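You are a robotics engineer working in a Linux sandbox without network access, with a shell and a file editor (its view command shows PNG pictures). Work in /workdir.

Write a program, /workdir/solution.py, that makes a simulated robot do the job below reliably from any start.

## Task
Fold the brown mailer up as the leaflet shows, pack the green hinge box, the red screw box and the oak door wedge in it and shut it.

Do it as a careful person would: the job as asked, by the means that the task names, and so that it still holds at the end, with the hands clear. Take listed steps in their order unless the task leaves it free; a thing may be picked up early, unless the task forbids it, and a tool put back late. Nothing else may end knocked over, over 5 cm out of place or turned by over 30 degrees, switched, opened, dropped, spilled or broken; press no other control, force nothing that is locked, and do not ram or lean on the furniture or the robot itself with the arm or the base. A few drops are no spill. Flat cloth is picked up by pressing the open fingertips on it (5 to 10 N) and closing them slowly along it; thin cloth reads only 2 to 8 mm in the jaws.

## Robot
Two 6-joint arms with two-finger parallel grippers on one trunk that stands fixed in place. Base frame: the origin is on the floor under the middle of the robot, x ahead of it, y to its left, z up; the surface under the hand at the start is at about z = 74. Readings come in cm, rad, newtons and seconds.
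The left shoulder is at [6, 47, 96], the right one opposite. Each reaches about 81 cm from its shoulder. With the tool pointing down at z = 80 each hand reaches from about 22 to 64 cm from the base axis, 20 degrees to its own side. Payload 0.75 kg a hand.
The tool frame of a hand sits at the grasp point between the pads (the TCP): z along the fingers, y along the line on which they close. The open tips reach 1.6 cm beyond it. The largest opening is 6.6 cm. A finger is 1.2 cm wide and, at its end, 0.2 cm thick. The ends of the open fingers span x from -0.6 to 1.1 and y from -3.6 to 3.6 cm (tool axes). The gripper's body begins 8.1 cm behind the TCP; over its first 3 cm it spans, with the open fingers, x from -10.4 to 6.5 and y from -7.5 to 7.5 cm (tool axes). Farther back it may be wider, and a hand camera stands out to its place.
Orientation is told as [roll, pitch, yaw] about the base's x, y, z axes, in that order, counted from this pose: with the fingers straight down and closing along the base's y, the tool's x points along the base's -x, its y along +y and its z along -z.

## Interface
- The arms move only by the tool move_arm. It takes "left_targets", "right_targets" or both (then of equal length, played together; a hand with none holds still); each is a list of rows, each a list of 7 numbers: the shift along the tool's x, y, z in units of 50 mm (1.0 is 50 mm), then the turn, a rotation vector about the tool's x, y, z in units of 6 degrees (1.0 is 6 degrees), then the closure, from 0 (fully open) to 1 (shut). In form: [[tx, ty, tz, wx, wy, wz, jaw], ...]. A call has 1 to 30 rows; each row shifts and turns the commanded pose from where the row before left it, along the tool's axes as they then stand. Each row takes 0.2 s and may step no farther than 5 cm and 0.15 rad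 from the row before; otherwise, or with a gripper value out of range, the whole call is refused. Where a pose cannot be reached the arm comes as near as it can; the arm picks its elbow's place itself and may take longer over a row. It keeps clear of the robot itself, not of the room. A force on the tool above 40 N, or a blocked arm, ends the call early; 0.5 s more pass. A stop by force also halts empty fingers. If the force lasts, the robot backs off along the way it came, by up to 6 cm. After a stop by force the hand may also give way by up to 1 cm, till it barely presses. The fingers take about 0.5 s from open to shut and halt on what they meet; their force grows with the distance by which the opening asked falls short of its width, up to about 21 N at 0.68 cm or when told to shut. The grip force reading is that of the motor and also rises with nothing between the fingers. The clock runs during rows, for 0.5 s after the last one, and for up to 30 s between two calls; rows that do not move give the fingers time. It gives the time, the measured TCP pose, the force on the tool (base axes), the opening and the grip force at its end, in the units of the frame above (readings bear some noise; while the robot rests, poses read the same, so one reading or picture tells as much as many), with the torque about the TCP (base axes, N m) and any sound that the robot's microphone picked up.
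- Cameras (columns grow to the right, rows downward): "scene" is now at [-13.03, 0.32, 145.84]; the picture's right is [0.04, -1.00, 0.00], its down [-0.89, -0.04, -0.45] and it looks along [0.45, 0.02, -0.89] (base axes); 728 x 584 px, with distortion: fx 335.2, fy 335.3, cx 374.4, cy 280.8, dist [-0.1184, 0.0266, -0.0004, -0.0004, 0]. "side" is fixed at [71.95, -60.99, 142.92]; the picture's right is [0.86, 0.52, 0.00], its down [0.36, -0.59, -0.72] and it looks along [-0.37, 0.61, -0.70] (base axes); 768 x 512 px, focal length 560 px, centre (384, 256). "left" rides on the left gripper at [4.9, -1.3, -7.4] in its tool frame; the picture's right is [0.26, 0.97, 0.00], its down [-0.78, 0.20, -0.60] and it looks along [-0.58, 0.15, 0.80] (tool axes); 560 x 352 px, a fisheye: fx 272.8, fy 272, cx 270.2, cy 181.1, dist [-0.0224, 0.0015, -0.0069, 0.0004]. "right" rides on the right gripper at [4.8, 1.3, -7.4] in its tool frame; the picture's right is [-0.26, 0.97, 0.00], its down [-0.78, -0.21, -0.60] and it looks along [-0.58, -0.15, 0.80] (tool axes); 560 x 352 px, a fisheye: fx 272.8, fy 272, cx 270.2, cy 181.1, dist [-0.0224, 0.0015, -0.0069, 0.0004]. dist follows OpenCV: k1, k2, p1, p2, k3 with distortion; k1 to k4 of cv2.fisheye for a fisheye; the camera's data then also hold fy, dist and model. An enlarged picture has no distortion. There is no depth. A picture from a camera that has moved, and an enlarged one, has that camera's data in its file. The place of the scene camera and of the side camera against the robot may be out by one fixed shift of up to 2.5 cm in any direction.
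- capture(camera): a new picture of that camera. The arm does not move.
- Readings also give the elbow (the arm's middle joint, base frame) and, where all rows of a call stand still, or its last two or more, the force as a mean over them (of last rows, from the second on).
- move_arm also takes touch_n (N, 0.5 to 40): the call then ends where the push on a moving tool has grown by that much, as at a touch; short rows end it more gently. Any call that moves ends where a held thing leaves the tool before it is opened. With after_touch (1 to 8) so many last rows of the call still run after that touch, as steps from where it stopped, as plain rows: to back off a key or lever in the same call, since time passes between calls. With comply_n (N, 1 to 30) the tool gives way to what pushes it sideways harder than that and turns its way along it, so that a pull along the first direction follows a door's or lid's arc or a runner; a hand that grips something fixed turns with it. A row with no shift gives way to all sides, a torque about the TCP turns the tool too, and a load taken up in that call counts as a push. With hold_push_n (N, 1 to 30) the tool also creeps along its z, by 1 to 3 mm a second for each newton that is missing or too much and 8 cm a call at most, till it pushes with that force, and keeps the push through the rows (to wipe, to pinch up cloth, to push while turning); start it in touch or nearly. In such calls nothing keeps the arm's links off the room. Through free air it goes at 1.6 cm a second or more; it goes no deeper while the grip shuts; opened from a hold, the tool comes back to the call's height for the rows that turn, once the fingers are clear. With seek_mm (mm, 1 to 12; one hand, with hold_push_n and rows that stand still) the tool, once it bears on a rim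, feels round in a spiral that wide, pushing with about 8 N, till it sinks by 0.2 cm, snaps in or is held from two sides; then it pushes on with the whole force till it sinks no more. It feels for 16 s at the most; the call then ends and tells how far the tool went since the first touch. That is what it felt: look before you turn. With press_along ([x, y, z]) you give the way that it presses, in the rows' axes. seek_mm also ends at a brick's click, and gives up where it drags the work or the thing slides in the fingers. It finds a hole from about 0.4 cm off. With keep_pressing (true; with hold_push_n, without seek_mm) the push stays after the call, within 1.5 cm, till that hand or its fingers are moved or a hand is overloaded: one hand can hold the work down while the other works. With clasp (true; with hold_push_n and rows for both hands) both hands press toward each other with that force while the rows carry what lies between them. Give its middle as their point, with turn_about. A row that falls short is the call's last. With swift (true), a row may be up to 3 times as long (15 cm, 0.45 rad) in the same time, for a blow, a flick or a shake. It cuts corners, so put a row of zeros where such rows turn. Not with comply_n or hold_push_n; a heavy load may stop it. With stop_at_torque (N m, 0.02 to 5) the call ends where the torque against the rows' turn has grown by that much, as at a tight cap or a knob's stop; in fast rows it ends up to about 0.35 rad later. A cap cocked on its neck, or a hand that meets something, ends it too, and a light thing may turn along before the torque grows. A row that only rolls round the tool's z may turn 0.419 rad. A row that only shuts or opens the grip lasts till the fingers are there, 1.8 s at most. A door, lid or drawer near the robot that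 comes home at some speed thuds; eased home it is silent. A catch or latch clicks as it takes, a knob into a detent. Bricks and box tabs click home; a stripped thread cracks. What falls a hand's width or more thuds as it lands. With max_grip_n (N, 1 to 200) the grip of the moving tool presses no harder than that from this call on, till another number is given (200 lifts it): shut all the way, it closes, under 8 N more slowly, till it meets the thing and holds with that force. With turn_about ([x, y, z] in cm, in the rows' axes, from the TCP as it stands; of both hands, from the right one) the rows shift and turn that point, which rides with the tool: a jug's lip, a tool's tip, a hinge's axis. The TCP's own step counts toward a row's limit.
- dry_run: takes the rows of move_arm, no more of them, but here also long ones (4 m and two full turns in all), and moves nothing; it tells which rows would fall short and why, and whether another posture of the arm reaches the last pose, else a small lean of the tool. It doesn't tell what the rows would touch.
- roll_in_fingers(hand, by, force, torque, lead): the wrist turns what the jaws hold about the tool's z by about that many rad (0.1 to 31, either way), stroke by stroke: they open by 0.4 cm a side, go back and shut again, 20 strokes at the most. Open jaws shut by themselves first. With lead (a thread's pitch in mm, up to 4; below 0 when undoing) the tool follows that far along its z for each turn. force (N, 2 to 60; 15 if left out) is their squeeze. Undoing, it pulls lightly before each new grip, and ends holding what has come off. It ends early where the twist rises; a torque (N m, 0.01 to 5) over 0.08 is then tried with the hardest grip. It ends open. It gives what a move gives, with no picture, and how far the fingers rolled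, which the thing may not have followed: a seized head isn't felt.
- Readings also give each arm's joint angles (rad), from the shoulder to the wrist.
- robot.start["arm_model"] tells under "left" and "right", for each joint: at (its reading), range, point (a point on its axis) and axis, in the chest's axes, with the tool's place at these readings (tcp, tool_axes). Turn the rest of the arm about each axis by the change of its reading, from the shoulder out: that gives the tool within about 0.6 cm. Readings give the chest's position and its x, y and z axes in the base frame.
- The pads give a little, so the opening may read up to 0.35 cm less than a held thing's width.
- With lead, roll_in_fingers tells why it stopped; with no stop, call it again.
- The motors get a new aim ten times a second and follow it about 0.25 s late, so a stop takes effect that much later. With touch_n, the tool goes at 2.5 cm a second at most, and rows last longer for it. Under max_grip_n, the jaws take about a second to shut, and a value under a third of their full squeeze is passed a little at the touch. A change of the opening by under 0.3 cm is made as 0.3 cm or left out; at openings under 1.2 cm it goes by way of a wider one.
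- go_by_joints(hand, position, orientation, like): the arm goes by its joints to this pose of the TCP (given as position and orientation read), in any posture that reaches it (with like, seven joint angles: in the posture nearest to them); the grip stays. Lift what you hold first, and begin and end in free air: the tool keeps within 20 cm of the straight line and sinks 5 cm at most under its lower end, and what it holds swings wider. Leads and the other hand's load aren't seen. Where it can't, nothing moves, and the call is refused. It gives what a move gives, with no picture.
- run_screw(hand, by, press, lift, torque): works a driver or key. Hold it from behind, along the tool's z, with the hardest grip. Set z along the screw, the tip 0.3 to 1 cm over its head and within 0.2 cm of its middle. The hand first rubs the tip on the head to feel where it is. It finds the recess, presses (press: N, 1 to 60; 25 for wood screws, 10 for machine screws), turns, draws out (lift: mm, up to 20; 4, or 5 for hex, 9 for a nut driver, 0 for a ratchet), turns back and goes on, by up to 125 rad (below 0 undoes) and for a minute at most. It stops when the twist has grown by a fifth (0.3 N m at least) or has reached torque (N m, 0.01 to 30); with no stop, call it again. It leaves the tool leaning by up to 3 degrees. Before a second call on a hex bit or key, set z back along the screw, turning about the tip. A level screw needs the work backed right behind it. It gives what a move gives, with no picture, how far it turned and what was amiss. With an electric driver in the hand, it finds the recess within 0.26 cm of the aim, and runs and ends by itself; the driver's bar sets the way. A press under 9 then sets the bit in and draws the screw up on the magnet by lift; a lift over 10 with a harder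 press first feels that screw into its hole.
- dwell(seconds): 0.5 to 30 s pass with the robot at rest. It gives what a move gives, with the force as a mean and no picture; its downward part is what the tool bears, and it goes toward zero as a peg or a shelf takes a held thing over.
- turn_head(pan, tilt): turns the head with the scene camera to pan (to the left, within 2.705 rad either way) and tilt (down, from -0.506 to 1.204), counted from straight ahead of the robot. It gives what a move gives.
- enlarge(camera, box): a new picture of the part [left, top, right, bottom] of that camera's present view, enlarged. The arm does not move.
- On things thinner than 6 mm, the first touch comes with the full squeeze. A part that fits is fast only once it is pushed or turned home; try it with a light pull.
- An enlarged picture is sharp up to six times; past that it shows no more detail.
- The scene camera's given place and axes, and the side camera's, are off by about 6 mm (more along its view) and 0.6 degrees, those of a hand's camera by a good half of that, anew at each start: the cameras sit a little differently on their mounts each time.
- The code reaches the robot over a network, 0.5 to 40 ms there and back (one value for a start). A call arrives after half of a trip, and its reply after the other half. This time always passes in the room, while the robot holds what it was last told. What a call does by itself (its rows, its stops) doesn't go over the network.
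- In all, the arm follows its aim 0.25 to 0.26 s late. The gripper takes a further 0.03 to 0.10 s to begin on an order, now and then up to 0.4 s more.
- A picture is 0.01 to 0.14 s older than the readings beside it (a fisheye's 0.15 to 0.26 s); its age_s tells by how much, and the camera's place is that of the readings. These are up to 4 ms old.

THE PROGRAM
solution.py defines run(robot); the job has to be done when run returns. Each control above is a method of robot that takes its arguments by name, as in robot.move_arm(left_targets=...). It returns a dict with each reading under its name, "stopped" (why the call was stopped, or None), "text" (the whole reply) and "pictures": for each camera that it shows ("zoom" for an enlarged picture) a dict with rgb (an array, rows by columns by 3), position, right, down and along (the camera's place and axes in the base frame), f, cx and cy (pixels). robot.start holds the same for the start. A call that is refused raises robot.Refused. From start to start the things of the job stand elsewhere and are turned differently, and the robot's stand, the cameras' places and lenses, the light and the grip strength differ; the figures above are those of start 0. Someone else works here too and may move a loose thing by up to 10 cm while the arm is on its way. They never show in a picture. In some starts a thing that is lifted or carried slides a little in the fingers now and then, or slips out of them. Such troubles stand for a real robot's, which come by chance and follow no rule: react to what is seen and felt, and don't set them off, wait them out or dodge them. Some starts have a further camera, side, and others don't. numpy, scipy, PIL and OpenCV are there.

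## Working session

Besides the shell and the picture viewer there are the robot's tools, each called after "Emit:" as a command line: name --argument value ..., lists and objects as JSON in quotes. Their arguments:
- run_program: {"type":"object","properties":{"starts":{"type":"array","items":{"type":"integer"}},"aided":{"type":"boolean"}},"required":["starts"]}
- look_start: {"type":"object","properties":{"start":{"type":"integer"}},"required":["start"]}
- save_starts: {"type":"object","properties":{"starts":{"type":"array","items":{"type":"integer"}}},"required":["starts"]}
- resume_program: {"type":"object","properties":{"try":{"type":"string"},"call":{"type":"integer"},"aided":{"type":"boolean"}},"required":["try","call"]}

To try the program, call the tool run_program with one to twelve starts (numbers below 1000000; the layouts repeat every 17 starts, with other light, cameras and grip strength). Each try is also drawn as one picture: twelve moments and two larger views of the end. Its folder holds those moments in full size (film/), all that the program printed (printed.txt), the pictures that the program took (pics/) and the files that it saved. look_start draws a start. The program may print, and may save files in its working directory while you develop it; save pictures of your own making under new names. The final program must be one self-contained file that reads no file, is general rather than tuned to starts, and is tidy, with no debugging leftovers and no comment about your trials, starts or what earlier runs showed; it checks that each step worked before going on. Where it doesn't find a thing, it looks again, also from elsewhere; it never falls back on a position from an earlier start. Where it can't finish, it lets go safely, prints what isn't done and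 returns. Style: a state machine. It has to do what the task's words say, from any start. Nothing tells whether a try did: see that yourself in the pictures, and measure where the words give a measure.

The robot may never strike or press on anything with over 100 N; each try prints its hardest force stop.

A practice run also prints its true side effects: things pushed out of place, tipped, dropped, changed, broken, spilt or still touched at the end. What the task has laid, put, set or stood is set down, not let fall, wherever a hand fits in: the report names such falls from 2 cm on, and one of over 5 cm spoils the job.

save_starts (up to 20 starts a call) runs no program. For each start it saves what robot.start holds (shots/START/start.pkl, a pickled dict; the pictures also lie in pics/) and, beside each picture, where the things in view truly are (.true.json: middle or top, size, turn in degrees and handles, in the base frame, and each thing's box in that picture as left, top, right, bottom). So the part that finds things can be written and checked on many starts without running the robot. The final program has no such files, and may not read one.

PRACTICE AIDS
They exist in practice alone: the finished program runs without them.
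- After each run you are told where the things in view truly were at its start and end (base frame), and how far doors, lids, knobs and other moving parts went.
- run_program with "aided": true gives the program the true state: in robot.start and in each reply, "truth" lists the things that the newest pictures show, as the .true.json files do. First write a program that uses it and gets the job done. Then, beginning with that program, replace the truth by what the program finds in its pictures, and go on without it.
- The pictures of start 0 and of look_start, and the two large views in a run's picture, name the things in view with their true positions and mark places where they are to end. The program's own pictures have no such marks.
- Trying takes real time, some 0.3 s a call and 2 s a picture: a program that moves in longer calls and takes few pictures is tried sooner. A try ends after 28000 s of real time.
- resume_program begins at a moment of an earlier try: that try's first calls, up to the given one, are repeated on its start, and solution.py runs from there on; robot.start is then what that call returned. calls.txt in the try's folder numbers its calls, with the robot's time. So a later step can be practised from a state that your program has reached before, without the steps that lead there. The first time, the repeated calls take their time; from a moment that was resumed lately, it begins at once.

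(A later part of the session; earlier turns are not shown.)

View /workdir/v/a.png

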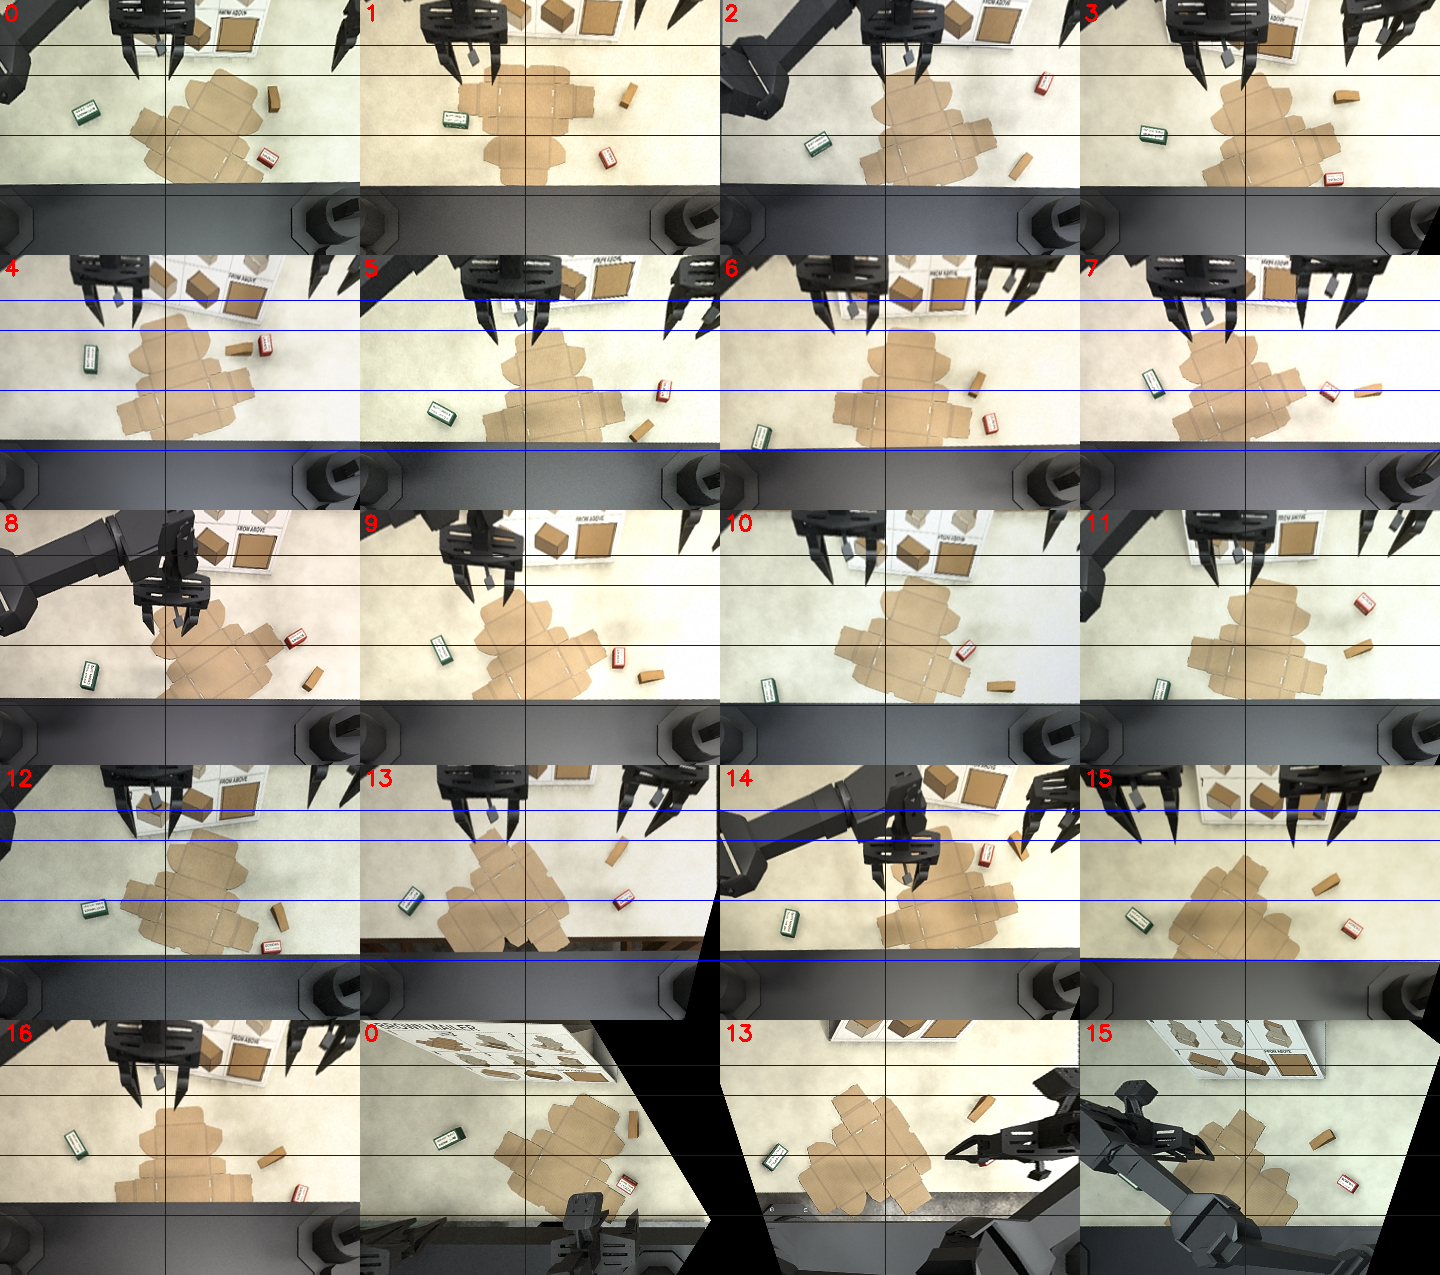

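```bash
cd /workdir && ls && cat solution.py
```

```text
__pycache__
an1.py
an2.py
an3.py
an4.py
an5.py
cal4.pkl
cam.py
dev.py
fit0.py
geo0.py
mont.py
pics
rp.sh
runs
shots
solution.py
start0
v
import sys; sys.path.insert(0,'/workdir')
from dev import *
def run(robot):
    b=Bot2(robot); M=MF([33.4,-6.7],-101)
    R=M.R.T@b.want['left'][1]
    def rep(s=''): print(s,tipof(M,b,'left'),b.last['left_contact_force'],ang(b).split('|')[0])
    p,Rr=b.want['right']
    b.go(right=[(p,Rr,1,np.array([0,0,-10.]))])
    def arc(a0,a1,r=4.5): return [M.wp((-9.58-r*np.cos(D(t)),0,r*np.sin(D(t))+0.2),R,1) for t in np.linspace(a0,a1,int(abs(a1-a0)/20)+2)]
    def rel(a):
        b.go(left=arc(a,60)+[M.wp((-16,0,3),R,1)],step=1.5); rep('  free')
    b.go(left=[M.wp((-16,0,3),R,1)]); rep('free')
    for k in range(2):
        b.go(left=arc(60,140),step=1.5); rep('fold'); rel(140)
    b.go(left=arc(60,140),step=1.5); rep('fold')
    b.last=b.r.dwell(seconds=20); rep('held'); rel(140)
    b.last=b.r.dwell(seconds=20); rep('rest')
    b.go(left=arc(60,140)+[M.wp((-9.58+4.5*0.766,0,3.0),R,1,F=(6,0,-8))],step=1.5); rep('hard')
    rel(140)
    b.save()
```

```bash
cd /workdir && cat dev.py && cat cam.py && cat fit0.py && cat rp.sh mont.py
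```

```text
import numpy as np, pickle, time
from scipy.spatial.transform import Rotation as Rot
D=np.radians
R0=np.diag([-1.,1,-1])
def rv(v): return Rot.from_rotvec(v).as_matrix()
def lg(R): return Rot.from_matrix(R).as_rotvec()
def Rx(a): return rv([D(a),0,0])
def Ry(a): return rv([0,D(a),0])
def Rz(a): return rv([0,0,D(a)])
def unit(v): v=np.asarray(v,float); return v/np.linalg.norm(v)
def ori2R(o): return Rot.from_euler('xyz',o).as_matrix()@R0
def R2ori(R): return Rot.from_matrix(R@R0.T).as_euler('xyz')
J=[0,1,3,4,5,6]
def rod(a,t):
    K=np.array([[0,-a[2],a[1]],[a[2],0,-a[0]],[-a[1],a[0],0]])
    return np.eye(3)+np.sin(t)*K+(1-np.cos(t))*K@K
class Kin:
    def __init__(s,m,chest=(0,0,96)):
        s.q0=np.array(m['at'])[J]; s.pt=np.array(m['point'])[J]+chest
        s.ax=np.array([unit(m['axis'][j]) for j in J]); s.rng=np.array(m['range'])[J]
        s.p0=np.array(m['tcp'])+chest; s.R0=Rot.from_matrix(np.array(m['tool_axes']).T).as_matrix()
    def fk(s,q,jac=False):
        R=np.eye(3); t=np.zeros(3); A=[];P=[]
        for i in range(6):
            A.append(R@s.ax[i]); P.append(R@s.pt[i]+t)
            Ri=rod(s.ax[i],q[i]-s.q0[i]); t=t+R@(s.pt[i]-Ri@s.pt[i]); R=R@Ri
        p=R@s.p0+t; R=R@s.R0
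        if not jac: return p,R
        A=np.array(A);P=np.array(P)
        return p,R,np.vstack([np.cross(A,p-P).T,A.T]),P
    def ik(s,p,R,q,n=30):
        q=np.array(q,float); W=np.array([1,1,1,20,20,20.])
        for i in range(n):
            pp,RR,Jm,_=s.fk(q,True); e=np.r_[p-pp,lg(R@RR.T)]*W
            if np.abs(e).max()<1e-3: break
            Jw=Jm*W[:,None]; dq=np.linalg.solve(Jw.T@Jw+0.05*np.eye(6),Jw.T@e)
            dq*=min(1,0.4/max(1e-9,np.abs(dq).max())); q=np.clip(q+dq,s.rng[:,0],s.rng[:,1])
        return q,np.linalg.norm(e)
class Bot:
    def __init__(s,robot):
        s.r=robot; s.last=robot.start; s.log=[]
        am=robot.start.get('arm_model') or pickle.load(open('/workdir/shots/0/start.pkl','rb'))['arm_model']
        s.kin={h:Kin(am[h]) for h in ('left','right')}
        s.cmd={h:s.pose(h) for h in ('left','right')}; s.jaw={h:float(np.clip(1-s.last[h+'_grip_width']/6.59,0,1)) for h in s.cmd}
        s.truth={}; s.upd(s.last)
    def upd(s,r):
        for t in r.get('truth',[]) or []: s.truth[t['name'].replace('brown mailer ','')]=t
    def pose(s,h): return np.array(s.last[h+'_position']),ori2R(s.last[h+'_orientation'])
    def q(s,h): return np.array(s.last[h+'_joint angles'])[J]
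    def play(s,paths,**kw):
        n=max(len(p) for p in paths.values())
        for k in range(0,n,30):
            args={}
            for h,path in paths.items():
                path=path+[path[-1]]*(n-len(path)); rows=[]; p,R=s.cmd[h]
                for (p1,R1,j) in path[k:k+30]:
                    rows.append([*(R.T@(p1-p)/5),*(lg(R.T@R1)/D(6)),float(j)]); p,R=p1,R1
                s.cmd[h]=(p,R); s.jaw[h]=j; args[h+'_targets']=[[float(x) for x in r] for r in rows]
            s.last=s.r.move_arm(**args,**kw); s.upd(s.last)
            s.log.append(dict(cmd=dict(s.cmd),jaw=dict(s.jaw),r={k:v for k,v in s.last.items() if k not in('pictures',)}))
            bad=[(k,v) for k,v in s.last.items() if 'reach' in k or 'short' in k]
            if bad:
                print('SHORT',s.last['t'],bad)
                for h in paths:
                    if any(h in k for k,v in bad): s.cmd[h]=s.pose(h)
            if s.last['stopped']:
                print('STOP',s.last['t'],s.last['stopped'])
                for h in paths: s.cmd[h]=s.pose(h)
                return False
        return True
    def line(s,a,b,step=2.0,astep=0.1):
        w=lg(b[1]@a[1].T); n=int(max(1,np.ceil(np.linalg.norm(b[0]-a[0])/step),np.ceil(np.linalg.norm(w)/astep)))
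        return [(a[0]+(b[0]-a[0])*k/n,rv(w*k/n)@a[1],b[2]) for k in range(1,n+1)]
    def path(s,h,wps,step=2.0,astep=0.1):
        a=(*s.cmd[h],s.jaw[h]); out=[]
        for w in wps:
            b=(np.array(w[0],float),a[1] if len(w)<2 or w[1] is None else w[1],a[2] if len(w)<3 else w[2])
            out+=s.line(a,b,step,astep); a=b
        return out
    def go(s,step=2.0,astep=0.1,kw={},**wps):
        return s.play({h:s.path(h,w,step,astep) for h,w in wps.items()},**kw)
    def cap(s,c):
        r=s.r.capture(camera=c); s.upd(r); return r['pictures'][c]
    def zoom(s,c,box):
        r=s.r.enlarge(camera=c,box=[int(b) for b in box]); s.upd(r); return r['pictures']['zoom']
    def save(s): pickle.dump(s.log,open('log.pkl','wb'))
def frame(z,y):
    z=unit(z); y=np.asarray(y,float); y=unit(y-z*(y@z)); return np.array([np.cross(y,z),y,z]).T
def width(j): return 6.59*(1-j)
class MF:
    def __init__(s,c,yaw): s.o=np.array([c[0],c[1],74.]); s.R=Rz(yaw)
    def wp(s,tip,R,jaw,side=0,F=(0,0,0)):
        R=s.R@R; return (s.o+s.R@np.array(tip,float)-R@[0,side*width(jaw)/2,1.6],R,jaw,s.R@np.array(F,float))
    def tip(s,b,h,side=0):
        p,R=b.pose(h); return np.round(s.R.T@(p+R@[0,side*b.last[h+'_grip_width']/2,1.6]-s.o),2)
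def check(b,h,path):
    q=b.q(h); out=[]
    for p,R,j in path:
        q,e=b.kin[h].ik(p,R,q); out.append(q)
        if e>0.05: print('UNREACH',h,np.round(p,1),np.round(q,2),round(e,2)); return None
    out=np.array(out)
    if np.abs(out[:,4]).min()<0.2: print('SING',h,np.abs(out[:,4]).min())
    return out
SH={'left ':'l','right ':'r','outer wall':'O','inner wall':'I','wall top':'T','front ear':'FE','back ear':'BE','lid wing':'W','front wall':'F','back wall':'B','tuck flap':'TK'}
def short(n):
    n=n.replace('brown mailer ','')
    for a,c in SH.items(): n=n.replace(a,c)
    return n
def ang(b,r=None):
    T=(r or b.last).get('truth') or []
    s=' '.join(f"{short(t['name'])}={t['now']:.0f}" for t in sorted(T,key=lambda t:short(t['name'])) if 'now' in t and abs(t['now'])>0.5)
    m=[t for t in T if t['name']=='brown mailer']
    return s+(f" | {m[0]['centre']} {m[0]['yaw']} tilt{m[0]['tilt']}" if m else '')
def az(a,el):
    return np.array([np.cos(D(a))*np.cos(D(el)),np.sin(D(a))*np.cos(D(el)),-np.sin(D(el))])
def goj(b,h,wp,like=None):
    p,R,j=wp
    kw={} if like is None else dict(like=[float(like[0]),float(like[1]),0.]+[float(x) for x in like[2:]])
    r=b.r.go_by_joints(hand=h,position=[float(x) for x in p],orientation=[float(x) for x in R2ori(R)],**kw)
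    b.last={**b.last,**r}; b.cmd[h]=(p,R)
def view(b,M,cam='side',at=(0,0,3),half=110):
    from cam import proj
    c=b.r.start['pictures'].get(cam) if hasattr(b,'_') else None
    if c is None: c=pickle.load(open('/workdir/shots/%d/start.pkl'%b.sn,'rb'))['pictures'][cam]
    u=proj(c,M.o+M.R@np.array(at,float))[0]; H,W=c['rgb'].shape[:2]; hy=half*H/W
    u=np.clip(u,[half,hy],[W-half,H-hy])
    return b.zoom(cam,[u[0]-half,u[1]-hy,u[0]+half,u[1]+hy])
OFF6={'left':D([1.52,1.15,-1.28,-4.35,0.06,1.9]),'right':D([0.51,-1.16,1.42,0.95,-3.31,1.96])}
DB=np.array([3,11,9,6,6,8])/1000.
KQ=np.array([75,220,150,25,100,15.])
class Bot2(Bot):
    """Works in true poses: joint offsets and friction are compensated."""
    def __init__(s,robot,off=OFF6,sn=6):
        s.off=off; s.sn=sn; Bot.__init__(s,robot)
        s.want={};s.qw={};s.fr={};s.F={}
        for h in s.cmd: s.sync(h)
    def sync(s,h):
        s.cmd[h]=s.pose(h); s.qw[h]=s.q(h)+s.off[h]; s.want[h]=s.kin[h].fk(s.qw[h]); s.fr[h]=np.zeros(6); s.F[h]=np.zeros(3)
    def true(s,h): return s.kin[h].fk(s.q(h)+s.off[h])
    def path(s,h,wps,step=2.0,astep=0.1):
        a=(*s.want[h],s.jaw[h]); out=[]; Fa=s.F[h]
        for w in wps:
            b=(np.array(w[0],float),a[1] if w[1] is None else w[1],w[2]); l=s.line(a,b,step,astep); a=b
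            Fb=w[3] if len(w)>3 else np.zeros(3)
            out+=[(*x,Fa+(Fb-Fa)*(k+1)/len(l)) for k,x in enumerate(l)]; Fa=Fb
        return out
    def rows(s,h,qs,jaws,Fs=None):
        K=s.kin[h]; out=[]; prev=s.cmd[h]
        for i,(q,j) in enumerate(zip(qs,jaws)):
            s.fr[h]=np.clip(s.fr[h]+2*(q-s.qw[h]),-DB,DB); s.qw[h]=q
            s.F[h]=np.zeros(3) if Fs is None else Fs[i]
            dq=K.fk(q,True)[2][:3].T@s.F[h]/100/KQ
            p,R=K.fk(q-s.off[h]+s.fr[h]+dq); out.append((p,R,j))
        s.want[h]=K.fk(s.qw[h]); return out
    def run(s,paths,**kw):
        t0=len(s.log); ok=s.play(paths,**kw)
        if not ok:
            for h in s.cmd: s.sync(h)
        else:
            for h in paths:
                if any(h in k and 'reach' in k for e in s.log[t0:] for k in e['r']): s.sync(h)
        return ok
    def go(s,step=2.0,astep=0.1,kw={},**wps):
        paths={}
        for h,w in wps.items():
            path=s.path(h,w,step,astep); q=s.qw[h]; qs=[]
            for p,R,j,F in path:
                q,e=s.kin[h].ik(p,R,q); qs.append(q)
                if e>0.1: raise RuntimeError(f'unreachable {h} {p} {q} {e}')
            paths[h]=s.rows(h,qs,[x[2] for x in path],[x[3] for x in path])
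        return s.run(paths,**kw)
    def solve(s,h,wp,flip=None):
        K=s.kin[h]; best=[]; sg=1 if h=='right' else -1
        for r5 in (0,1.3,-1.3):
            for r7 in (-2,0,2):
                q,e=K.ik(wp[0],wp[1],[0.8,0.4,1.7,r5,0.9,r7],60)
                if e<0.02 and (np.abs(q-s.off[h]-K.rng.mean(1))<np.diff(K.rng)[:,0]/2-0.05).all(): best.append((np.abs(q-s.qw[h]).sum()*0.2+abs(q[3])+(q[4]<0),tuple(q)))
        if not best: raise RuntimeError(f'no posture {h} {wp[0]}')
        return np.array(min(best)[1])
    def goq(s,**wps):
        paths={}
        for h,wp in wps.items():
            q1=s.solve(h,wp); q0=s.qw[h]; K=s.kin[h]; n=1
            print('goq',h,np.round(q1,2))
            while True:
                qs=[q0+(q1-q0)*k/n for k in range(n+1)]; P=[K.fk(q) for q in qs]
                if all(np.linalg.norm(a[0]-b[0])<3.5 and np.linalg.norm(lg(a[1]@b[1].T))<0.115 for a,b in zip(P,P[1:])) and np.abs(q1-q0).max()/n<0.15: break
                n+=1+n//6
            paths[h]=s.rows(h,qs[1:],[wp[2]]*n)
        return s.run(paths)
def tipof(M,b,h,side=0):
    p,R=b.true(h); return np.round(M.R.T@(p+R@[0,side*b.last[h+'_grip_width']/2,1.6]-M.o),2)
np.set_printoptions(precision=2,suppress=True,linewidth=200)
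import numpy as np, cv2
def proj(c,P):
    Rm=np.array([c['right'],c['down'],c['along']]); Q=(np.atleast_2d(P)-c['position'])@Rm.T
    z=np.maximum(Q[:,2],1e-3); x,y=Q[:,0]/z,Q[:,1]/z
    d=c.get('dist'); 
    if d is not None and c.get('model')=='fisheye':
        r=np.hypot(Q[:,0],Q[:,1])+1e-9; t=np.arctan2(r,Q[:,2]); t2=t*t
        td=t*(1+t2*(d[0]+t2*(d[1]+t2*(d[2]+t2*d[3])))); x,y=Q[:,0]*td/r,Q[:,1]*td/r
    elif d is not None:
        r2=x*x+y*y; k=1+r2*(d[0]+r2*(d[1]+r2*d[4]))
        x,y=x*k+2*d[2]*x*y+d[3]*(r2+2*x*x),y*k+d[2]*(r2+2*y*y)+2*d[3]*x*y
    return np.c_[c['f']*x+c['cx'],c.get('fy',c['f'])*y+c['cy']]
def ortho(c,o,ex,ey,xr,yr,s):
    X,Y=np.meshgrid(np.arange(xr[0],xr[1],1/s),np.arange(yr[1],yr[0],-1/s))
    u=proj(c,o+X.reshape(-1,1)*ex+Y.reshape(-1,1)*ey).astype(np.float32).reshape(*X.shape,2)
    return cv2.remap(c['rgb'],u[...,0],u[...,1],cv2.INTER_CUBIC)
from dev import *; from cam import *
from scipy.ndimage import map_coordinates as mc
from scipy.optimize import least_squares
HALF=[(0,-10.85),(0.45,-10.93),(0.85,-11.25),(1.05,-11.9),(9.23,-11.9),(9.23,-11.68),(11.85,-11.47),(14.26,-10.1),(14.26,-6.25),(14.0,-5.95),None,(14.3,-5.75),(15.75,-5.75),(15.75,-5.38),(22.4,-5.1),(22.4,-3.98),(22.65,-3.85),(22.65,-2.0),(22.4,-1.87),
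(22.4,1.87),(22.65,2.0),(22.65,3.85),(22.4,3.98),(22.4,5.1),(15.75,5.38),(15.75,5.75),(14.3,5.75),None,(14.0,5.95),(14.26,6.25),(14.26,10.1),(11.85,11.47),(9.23,11.68),None,(9.6,12.25),(11,13.15),(12.3,14.6),(13.6,16.5),(13.6,20.1),(8.43,22.1),(8.43,22.75),(7.9,22.75),(7.9,26.4),(7.65,27.4),(6.9,28.15),(5.9,28.45),(0,28.45)]
def samples(step=0.35):
    P=[];N=[];S=[]
    for i,(a,b) in enumerate(zip(HALF[:-1],HALF[1:])):
        if a is None or b is None: continue
        a=np.array(a);b=np.array(b);L=np.linalg.norm(b-a)
        if L<0.8: continue
        t=(b-a)/L
        for s in np.linspace(0.25,L-0.25,max(1,int(L/step))):
            for sg in (1,-1): P.append([sg*(a+t*s)[0],(a+t*s)[1],0.3]);N.append([sg*t[1],-t[0],0]);S.append((i,s/L))
    return np.array(P),np.array(N),np.array(S)
def moved(c,x):
    R=rv(x[3:6]); return {**c,'position':c['position']+x[:3],'right':R@c['right'],'down':R@c['down'],'along':R@c['along']}
def feat(c):
    im=cv2.GaussianBlur(c['rgb'].astype(np.float32),(0,0),0.7)
    return im[...,0]-im[...,2]-0.15*im[...,1], im.mean(2)
def edges(c,F,P,N,rng):
    u=proj(c,P); n=proj(c,P+0.05*N)-u; t=proj(c,P+0.05*np.cross(N,[0,0,1]))-u
    t/=np.linalg.norm(t,axis=1)[:,None]; m=np.c_[t[:,1],-t[:,0]]; m*=np.sign((m*n).sum(1))[:,None]
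    s=np.arange(-rng-2,rng+2.01,0.5); q=u[:,None]+m[:,None]*s[None,:,None]
    f=mc(F[0],[q[...,1],q[...,0]],order=1,cval=np.nan); v=mc(F[1],[q[...,1],q[...,0]],order=1,cval=np.nan)
    g=f[:,:-4]-f[:,4:]; g=np.nan_to_num(g,nan=-99); k=np.clip(g.argmax(1),1,g.shape[1]-2); i=np.arange(len(k))
    d=s[2:-2][k]+0.5*np.clip(0.5*(g[i,k-1]-g[i,k+1])/np.minimum(g[i,k-1]-2*g[i,k]+g[i,k+1],-1e-6),-1,1)
    out=v[i,np.minimum(k+2+12,len(s)-1)]
    ok=(g[i,k]>8)&(np.maximum(out,v[:,-1])>110)&~np.isnan(f).any(1)&((P-c['position'])@c['along']>0)
    return u+m*d[:,None],m,ok
def fitcam(c,P,N,x=None,rs=(30,20,12,8,5,3,3),prior=0.3):
    F=feat(c); x=np.zeros(6) if x is None else x
    for rng in rs:
        e,m,ok=edges(moved(c,x),F,P,N,rng)
        f=lambda x: np.r_[((proj(moved(c,x),P[ok])-e[ok])*m[ok]).sum(1),x*[1,1,1,20,20,20]*prior]
        x=least_squares(f,x,loss='cauchy',f_scale=max(0.6,rng/5)).x
    r=f(x)[:-6]; return x,r,ok,e
if __name__=='__main__':
    np.set_printoptions(precision=2,suppress=True,linewidth=200)
    P,N,S=samples(); M=MF([50.9,-0.6],88); Pw=P@M.R.T+M.o; Nw=N@M.R.T
    shots,g=pickle.load(open('runs/005_start1/shots.pkl','rb'))
    c=shots[1]; x,r,ok,e=fitcam(c,Pw,Nw); print(x[:3],np.degrees(x[3:]),np.median(np.abs(r)),ok.mean())
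    c2=moved(c,x); u,m,ok=edges(c2,feat(c),Pw,Nw,5); p0=proj(c2,Pw); sc=((proj(c2,Pw+Nw*0.1)-p0)*m).sum(1)*10; d=((u-p0)*m).sum(1)/sc
    for i in np.unique(S[:,0]).astype(int):
        k=ok&(S[:,0]==i)
        if k.sum()>1: print(HALF[i],HALF[i+1],np.round(np.polyval(np.polyfit(S[k,1],d[k],1),[0,1]) if len(set(S[k,1]))>2 else np.mean(d[k]),2))
#!/bin/bash
d=$(ls -d runs/* | sort | tail -1); echo $d
python3 mont.py v/a.png ${1:-3} ${2:-500} $(ls $d/pics/*.png | grep -v /000_ | tail -${3:-12})
import sys,cv2,numpy as np
def mont(files,out,cols=2,w=700):
    ims=[]
    for f in files:
        i=cv2.imread(f) if isinstance(f,str) else f
        i=cv2.resize(i,(w,int(i.shape[0]*w/i.shape[1])),interpolation=cv2.INTER_AREA if i.shape[1]>w else cv2.INTER_CUBIC)
        if isinstance(f,str): cv2.putText(i,f.split('/')[-1][:-4],(4,16),0,0.5,(0,0,255),1)
        ims.append(i)
    rows=[]
    for k in range(0,len(ims),cols):
        r=ims[k:k+cols]; h=max(i.shape[0] for i in r)
        r=[np.vstack([i,np.zeros((h-i.shape[0],w,3),np.uint8)]) for i in r]
        while len(r)<cols: r.append(np.zeros((h,w,3),np.uint8))
        rows.append(np.hstack(r))
    cv2.imwrite(out,np.vstack(rows))
if __name__=='__main__':
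    mont(sys.argv[4:],sys.argv[1],int(sys.argv[2]),int(sys.argv[3]))
```

View /workdir/start0/pics/000_scene.png

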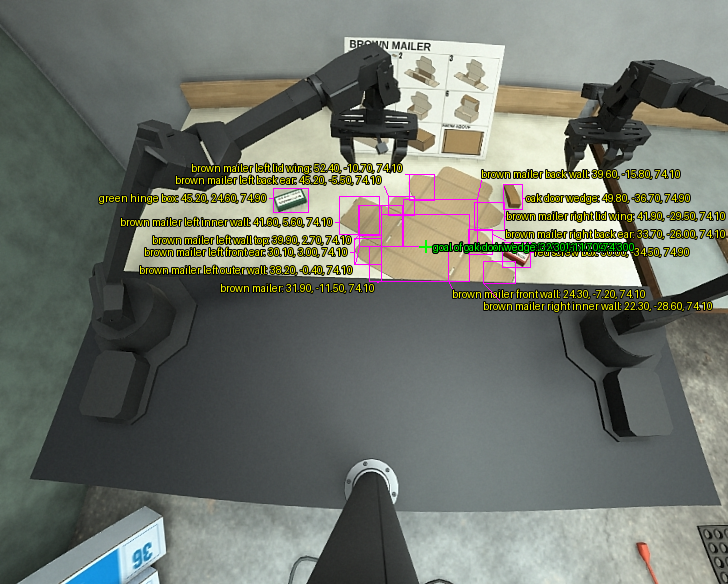

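View /workdir/start0/pics/000_side.png

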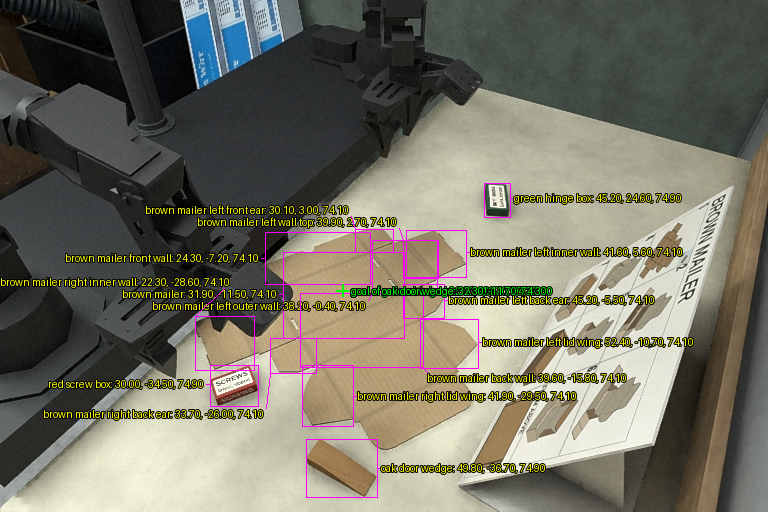

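```bash
cd /workdir && ls runs runs/013_start6 runs/013_start6/pics v shots/6 shots/6/pics; cat shots/6/pics/*scene.true.json | head -120
```

```text
runs:
002_start1
003_start0
004_start6
005_start1
006_start6
007_start6
008_start6
009_start6
010_start6
011_start6
012_start6
013_start6

runs/013_start6:
calls.txt
film
film.png
log.pkl
pics
printed.txt
solution.py

runs/013_start6/pics:
031_zoom.json
031_zoom.png

shots/6:
pics
start.pkl

shots/6/pics:
000_left.json
000_left.png
000_left.true.json
000_right.json
000_right.png
000_right.true.json
000_scene.json
000_scene.png
000_scene.true.json
000_side.json
000_side.png
000_side.true.json

v:
a.png
b.png
leaf.png
sc0.png
sc1.png
sc2.png
{"time_s": 0.0, "things": [{"name": "brown mailer", "centre": [32.4, -5.9, 74.1], "size": [19.1, 11.3, 0.3], "yaw": -98.0, "tilt": 0, "foot_top_z": [74.0, 74.3], "box": [337, 273, 418, 315]}, {"name": "green hinge box", "centre": [24.9, 40.8, 74.9], "size": [8.2, 4.2, 1.8], "yaw": -17.0, "tilt": 0, "foot_top_z": [74.0, 75.8], "box": [164, 320, 198, 353]}, {"name": "brown mailer inside", "top": [32.8, -5.9, 74.3], "size": [14.7, 8.6], "yaw": -98.0}, {"name": "red screw box", "centre": [28.6, -34.8, 74.9], "size": [5.8, 3.6, 1.8], "yaw": -167.0, "tilt": 0, "foot_top_z": [74.0, 75.8], "box": [484, 281, 510, 308]}, {"name": "oak door wedge", "centre": [42.0, -30.8, 74.9], "size": [8.6, 3.0, 1.9], "yaw": 155.0, "tilt": 0, "foot_top_z": [74.0, 75.9], "box": [459, 241, 476, 268]}, {"name": "brown mailer right back ear", "centre": [39.4, -18.7, 74.1], "handles": [[38.7, -20.6, 74.1]], "moves": "turns", "axis": [-0.99, 0.13, 0.0], "pivot": [39.9, -16.2, 74.1], "now": 0.0, "shut_open": [90.0, 0.0], "box": [414, 256, 436, 275]}, {"name": "brown mailer right lid wing", "centre": [48.3, -18.9, 74.1],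 "handles": [[49.1, -21.3, 74.1]], "moves": "turns", "axis": [-0.99, 0.13, 0.0], "pivot": [48.4, -16.6, 74.1], "now": 0.0, "shut_open": [90.0, 0.0], "box": [410, 226, 430, 255]}, {"name": "brown mailer right wall top", "centre": [30.2, -22.0, 74.1], "moves": "turns", "axis": [-0.99, 0.13, 0.0], "pivot": [30.2, -21.6, 74.1], "now": 0.0, "shut_open": [90.0, 0.0], "box": [442, 277, 447, 315]}, {"name": "brown mailer left outer wall", "centre": [34.1, 6.7, 74.1], "moves": "turns", "axis": [0.99, -0.13, 0.0], "pivot": [33.7, 3.6, 74.1], "now": -0.0, "shut_open": [90.0, 0.0], "box": [310, 272, 341, 315]}, {"name": "brown mailer right inner wall", "centre": [29.7, -25.4, 74.1], "handles": [[29.4, -27.7, 74.1]], "moves": "turns", "axis": [-0.99, 0.13, 0.0], "pivot": [30.2, -22.3, 74.1], "now": 0.0, "shut_open": [90.0, 0.0], "box": [444, 277, 474, 315]}, {"name": "brown mailer left wall top", "centre": [34.6, 10.2, 74.1], "moves": "turns", "axis": [0.99, -0.13, 0.0], "pivot": [34.5, 9.9, 74.1], "now": 0.0, "shut_open": [90.0, 0.0], "box": [307, 274, 316, 312]}, {"name": "brown mailer right outer wall", "centre": [30.7, -18.5, 74.1], "moves": "turns", "axis": [-0.99, 0.13, 0.0], "pivot": [31.1, -15.4, 74.1], "now": -0.0, "shut_open": [90.0, 0.0], "box": [417, 275, 446, 316]}, {"name": "brown mailer left inner wall", "centre": [35.0, 13.6, 74.1], "handles": [[35.3, 15.9, 74.1]], "moves": "turns", "axis": [0.99, -0.13, 0.0], "pivot": [34.6, 10.5, 74.1], "now": 0.0, "shut_open": [90.0, 0.0], "box": [282, 274, 313, 312]}, {"name": "brown mailer left back ear", "centre": [42.6, 4.6, 74.1], "handles": [[42.4, 6.6, 74.1]], "moves": "turns", "axis": [0.99, -0.13, 0.0], "pivot": [42.4, 2.1, 74.1], "now": 0.0, "shut_open": [90.0, 0.0], "box": [321, 255, 344, 273]}, {"name": "brown mailer left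 front ear", "centre": [25.4, 6.9, 74.1], "handles": [[26.0, 8.8, 74.1]], "moves": "turns", "axis": [0.99, -0.13, 0.0], "pivot": [24.8, 4.5, 74.1], "now": -0.0, "shut_open": [90.0, 0.0], "box": [314, 313, 338, 338]}, {"name": "brown mailer back wall", "centre": [41.1, -7.1, 74.1], "moves": "turns", "axis": [-0.13, -0.99, 0.0], "pivot": [38.0, -6.6, 74.1], "now": -0.0, "shut_open": [90.0, 0.0], "box": [342, 254, 415, 275]}]}
```

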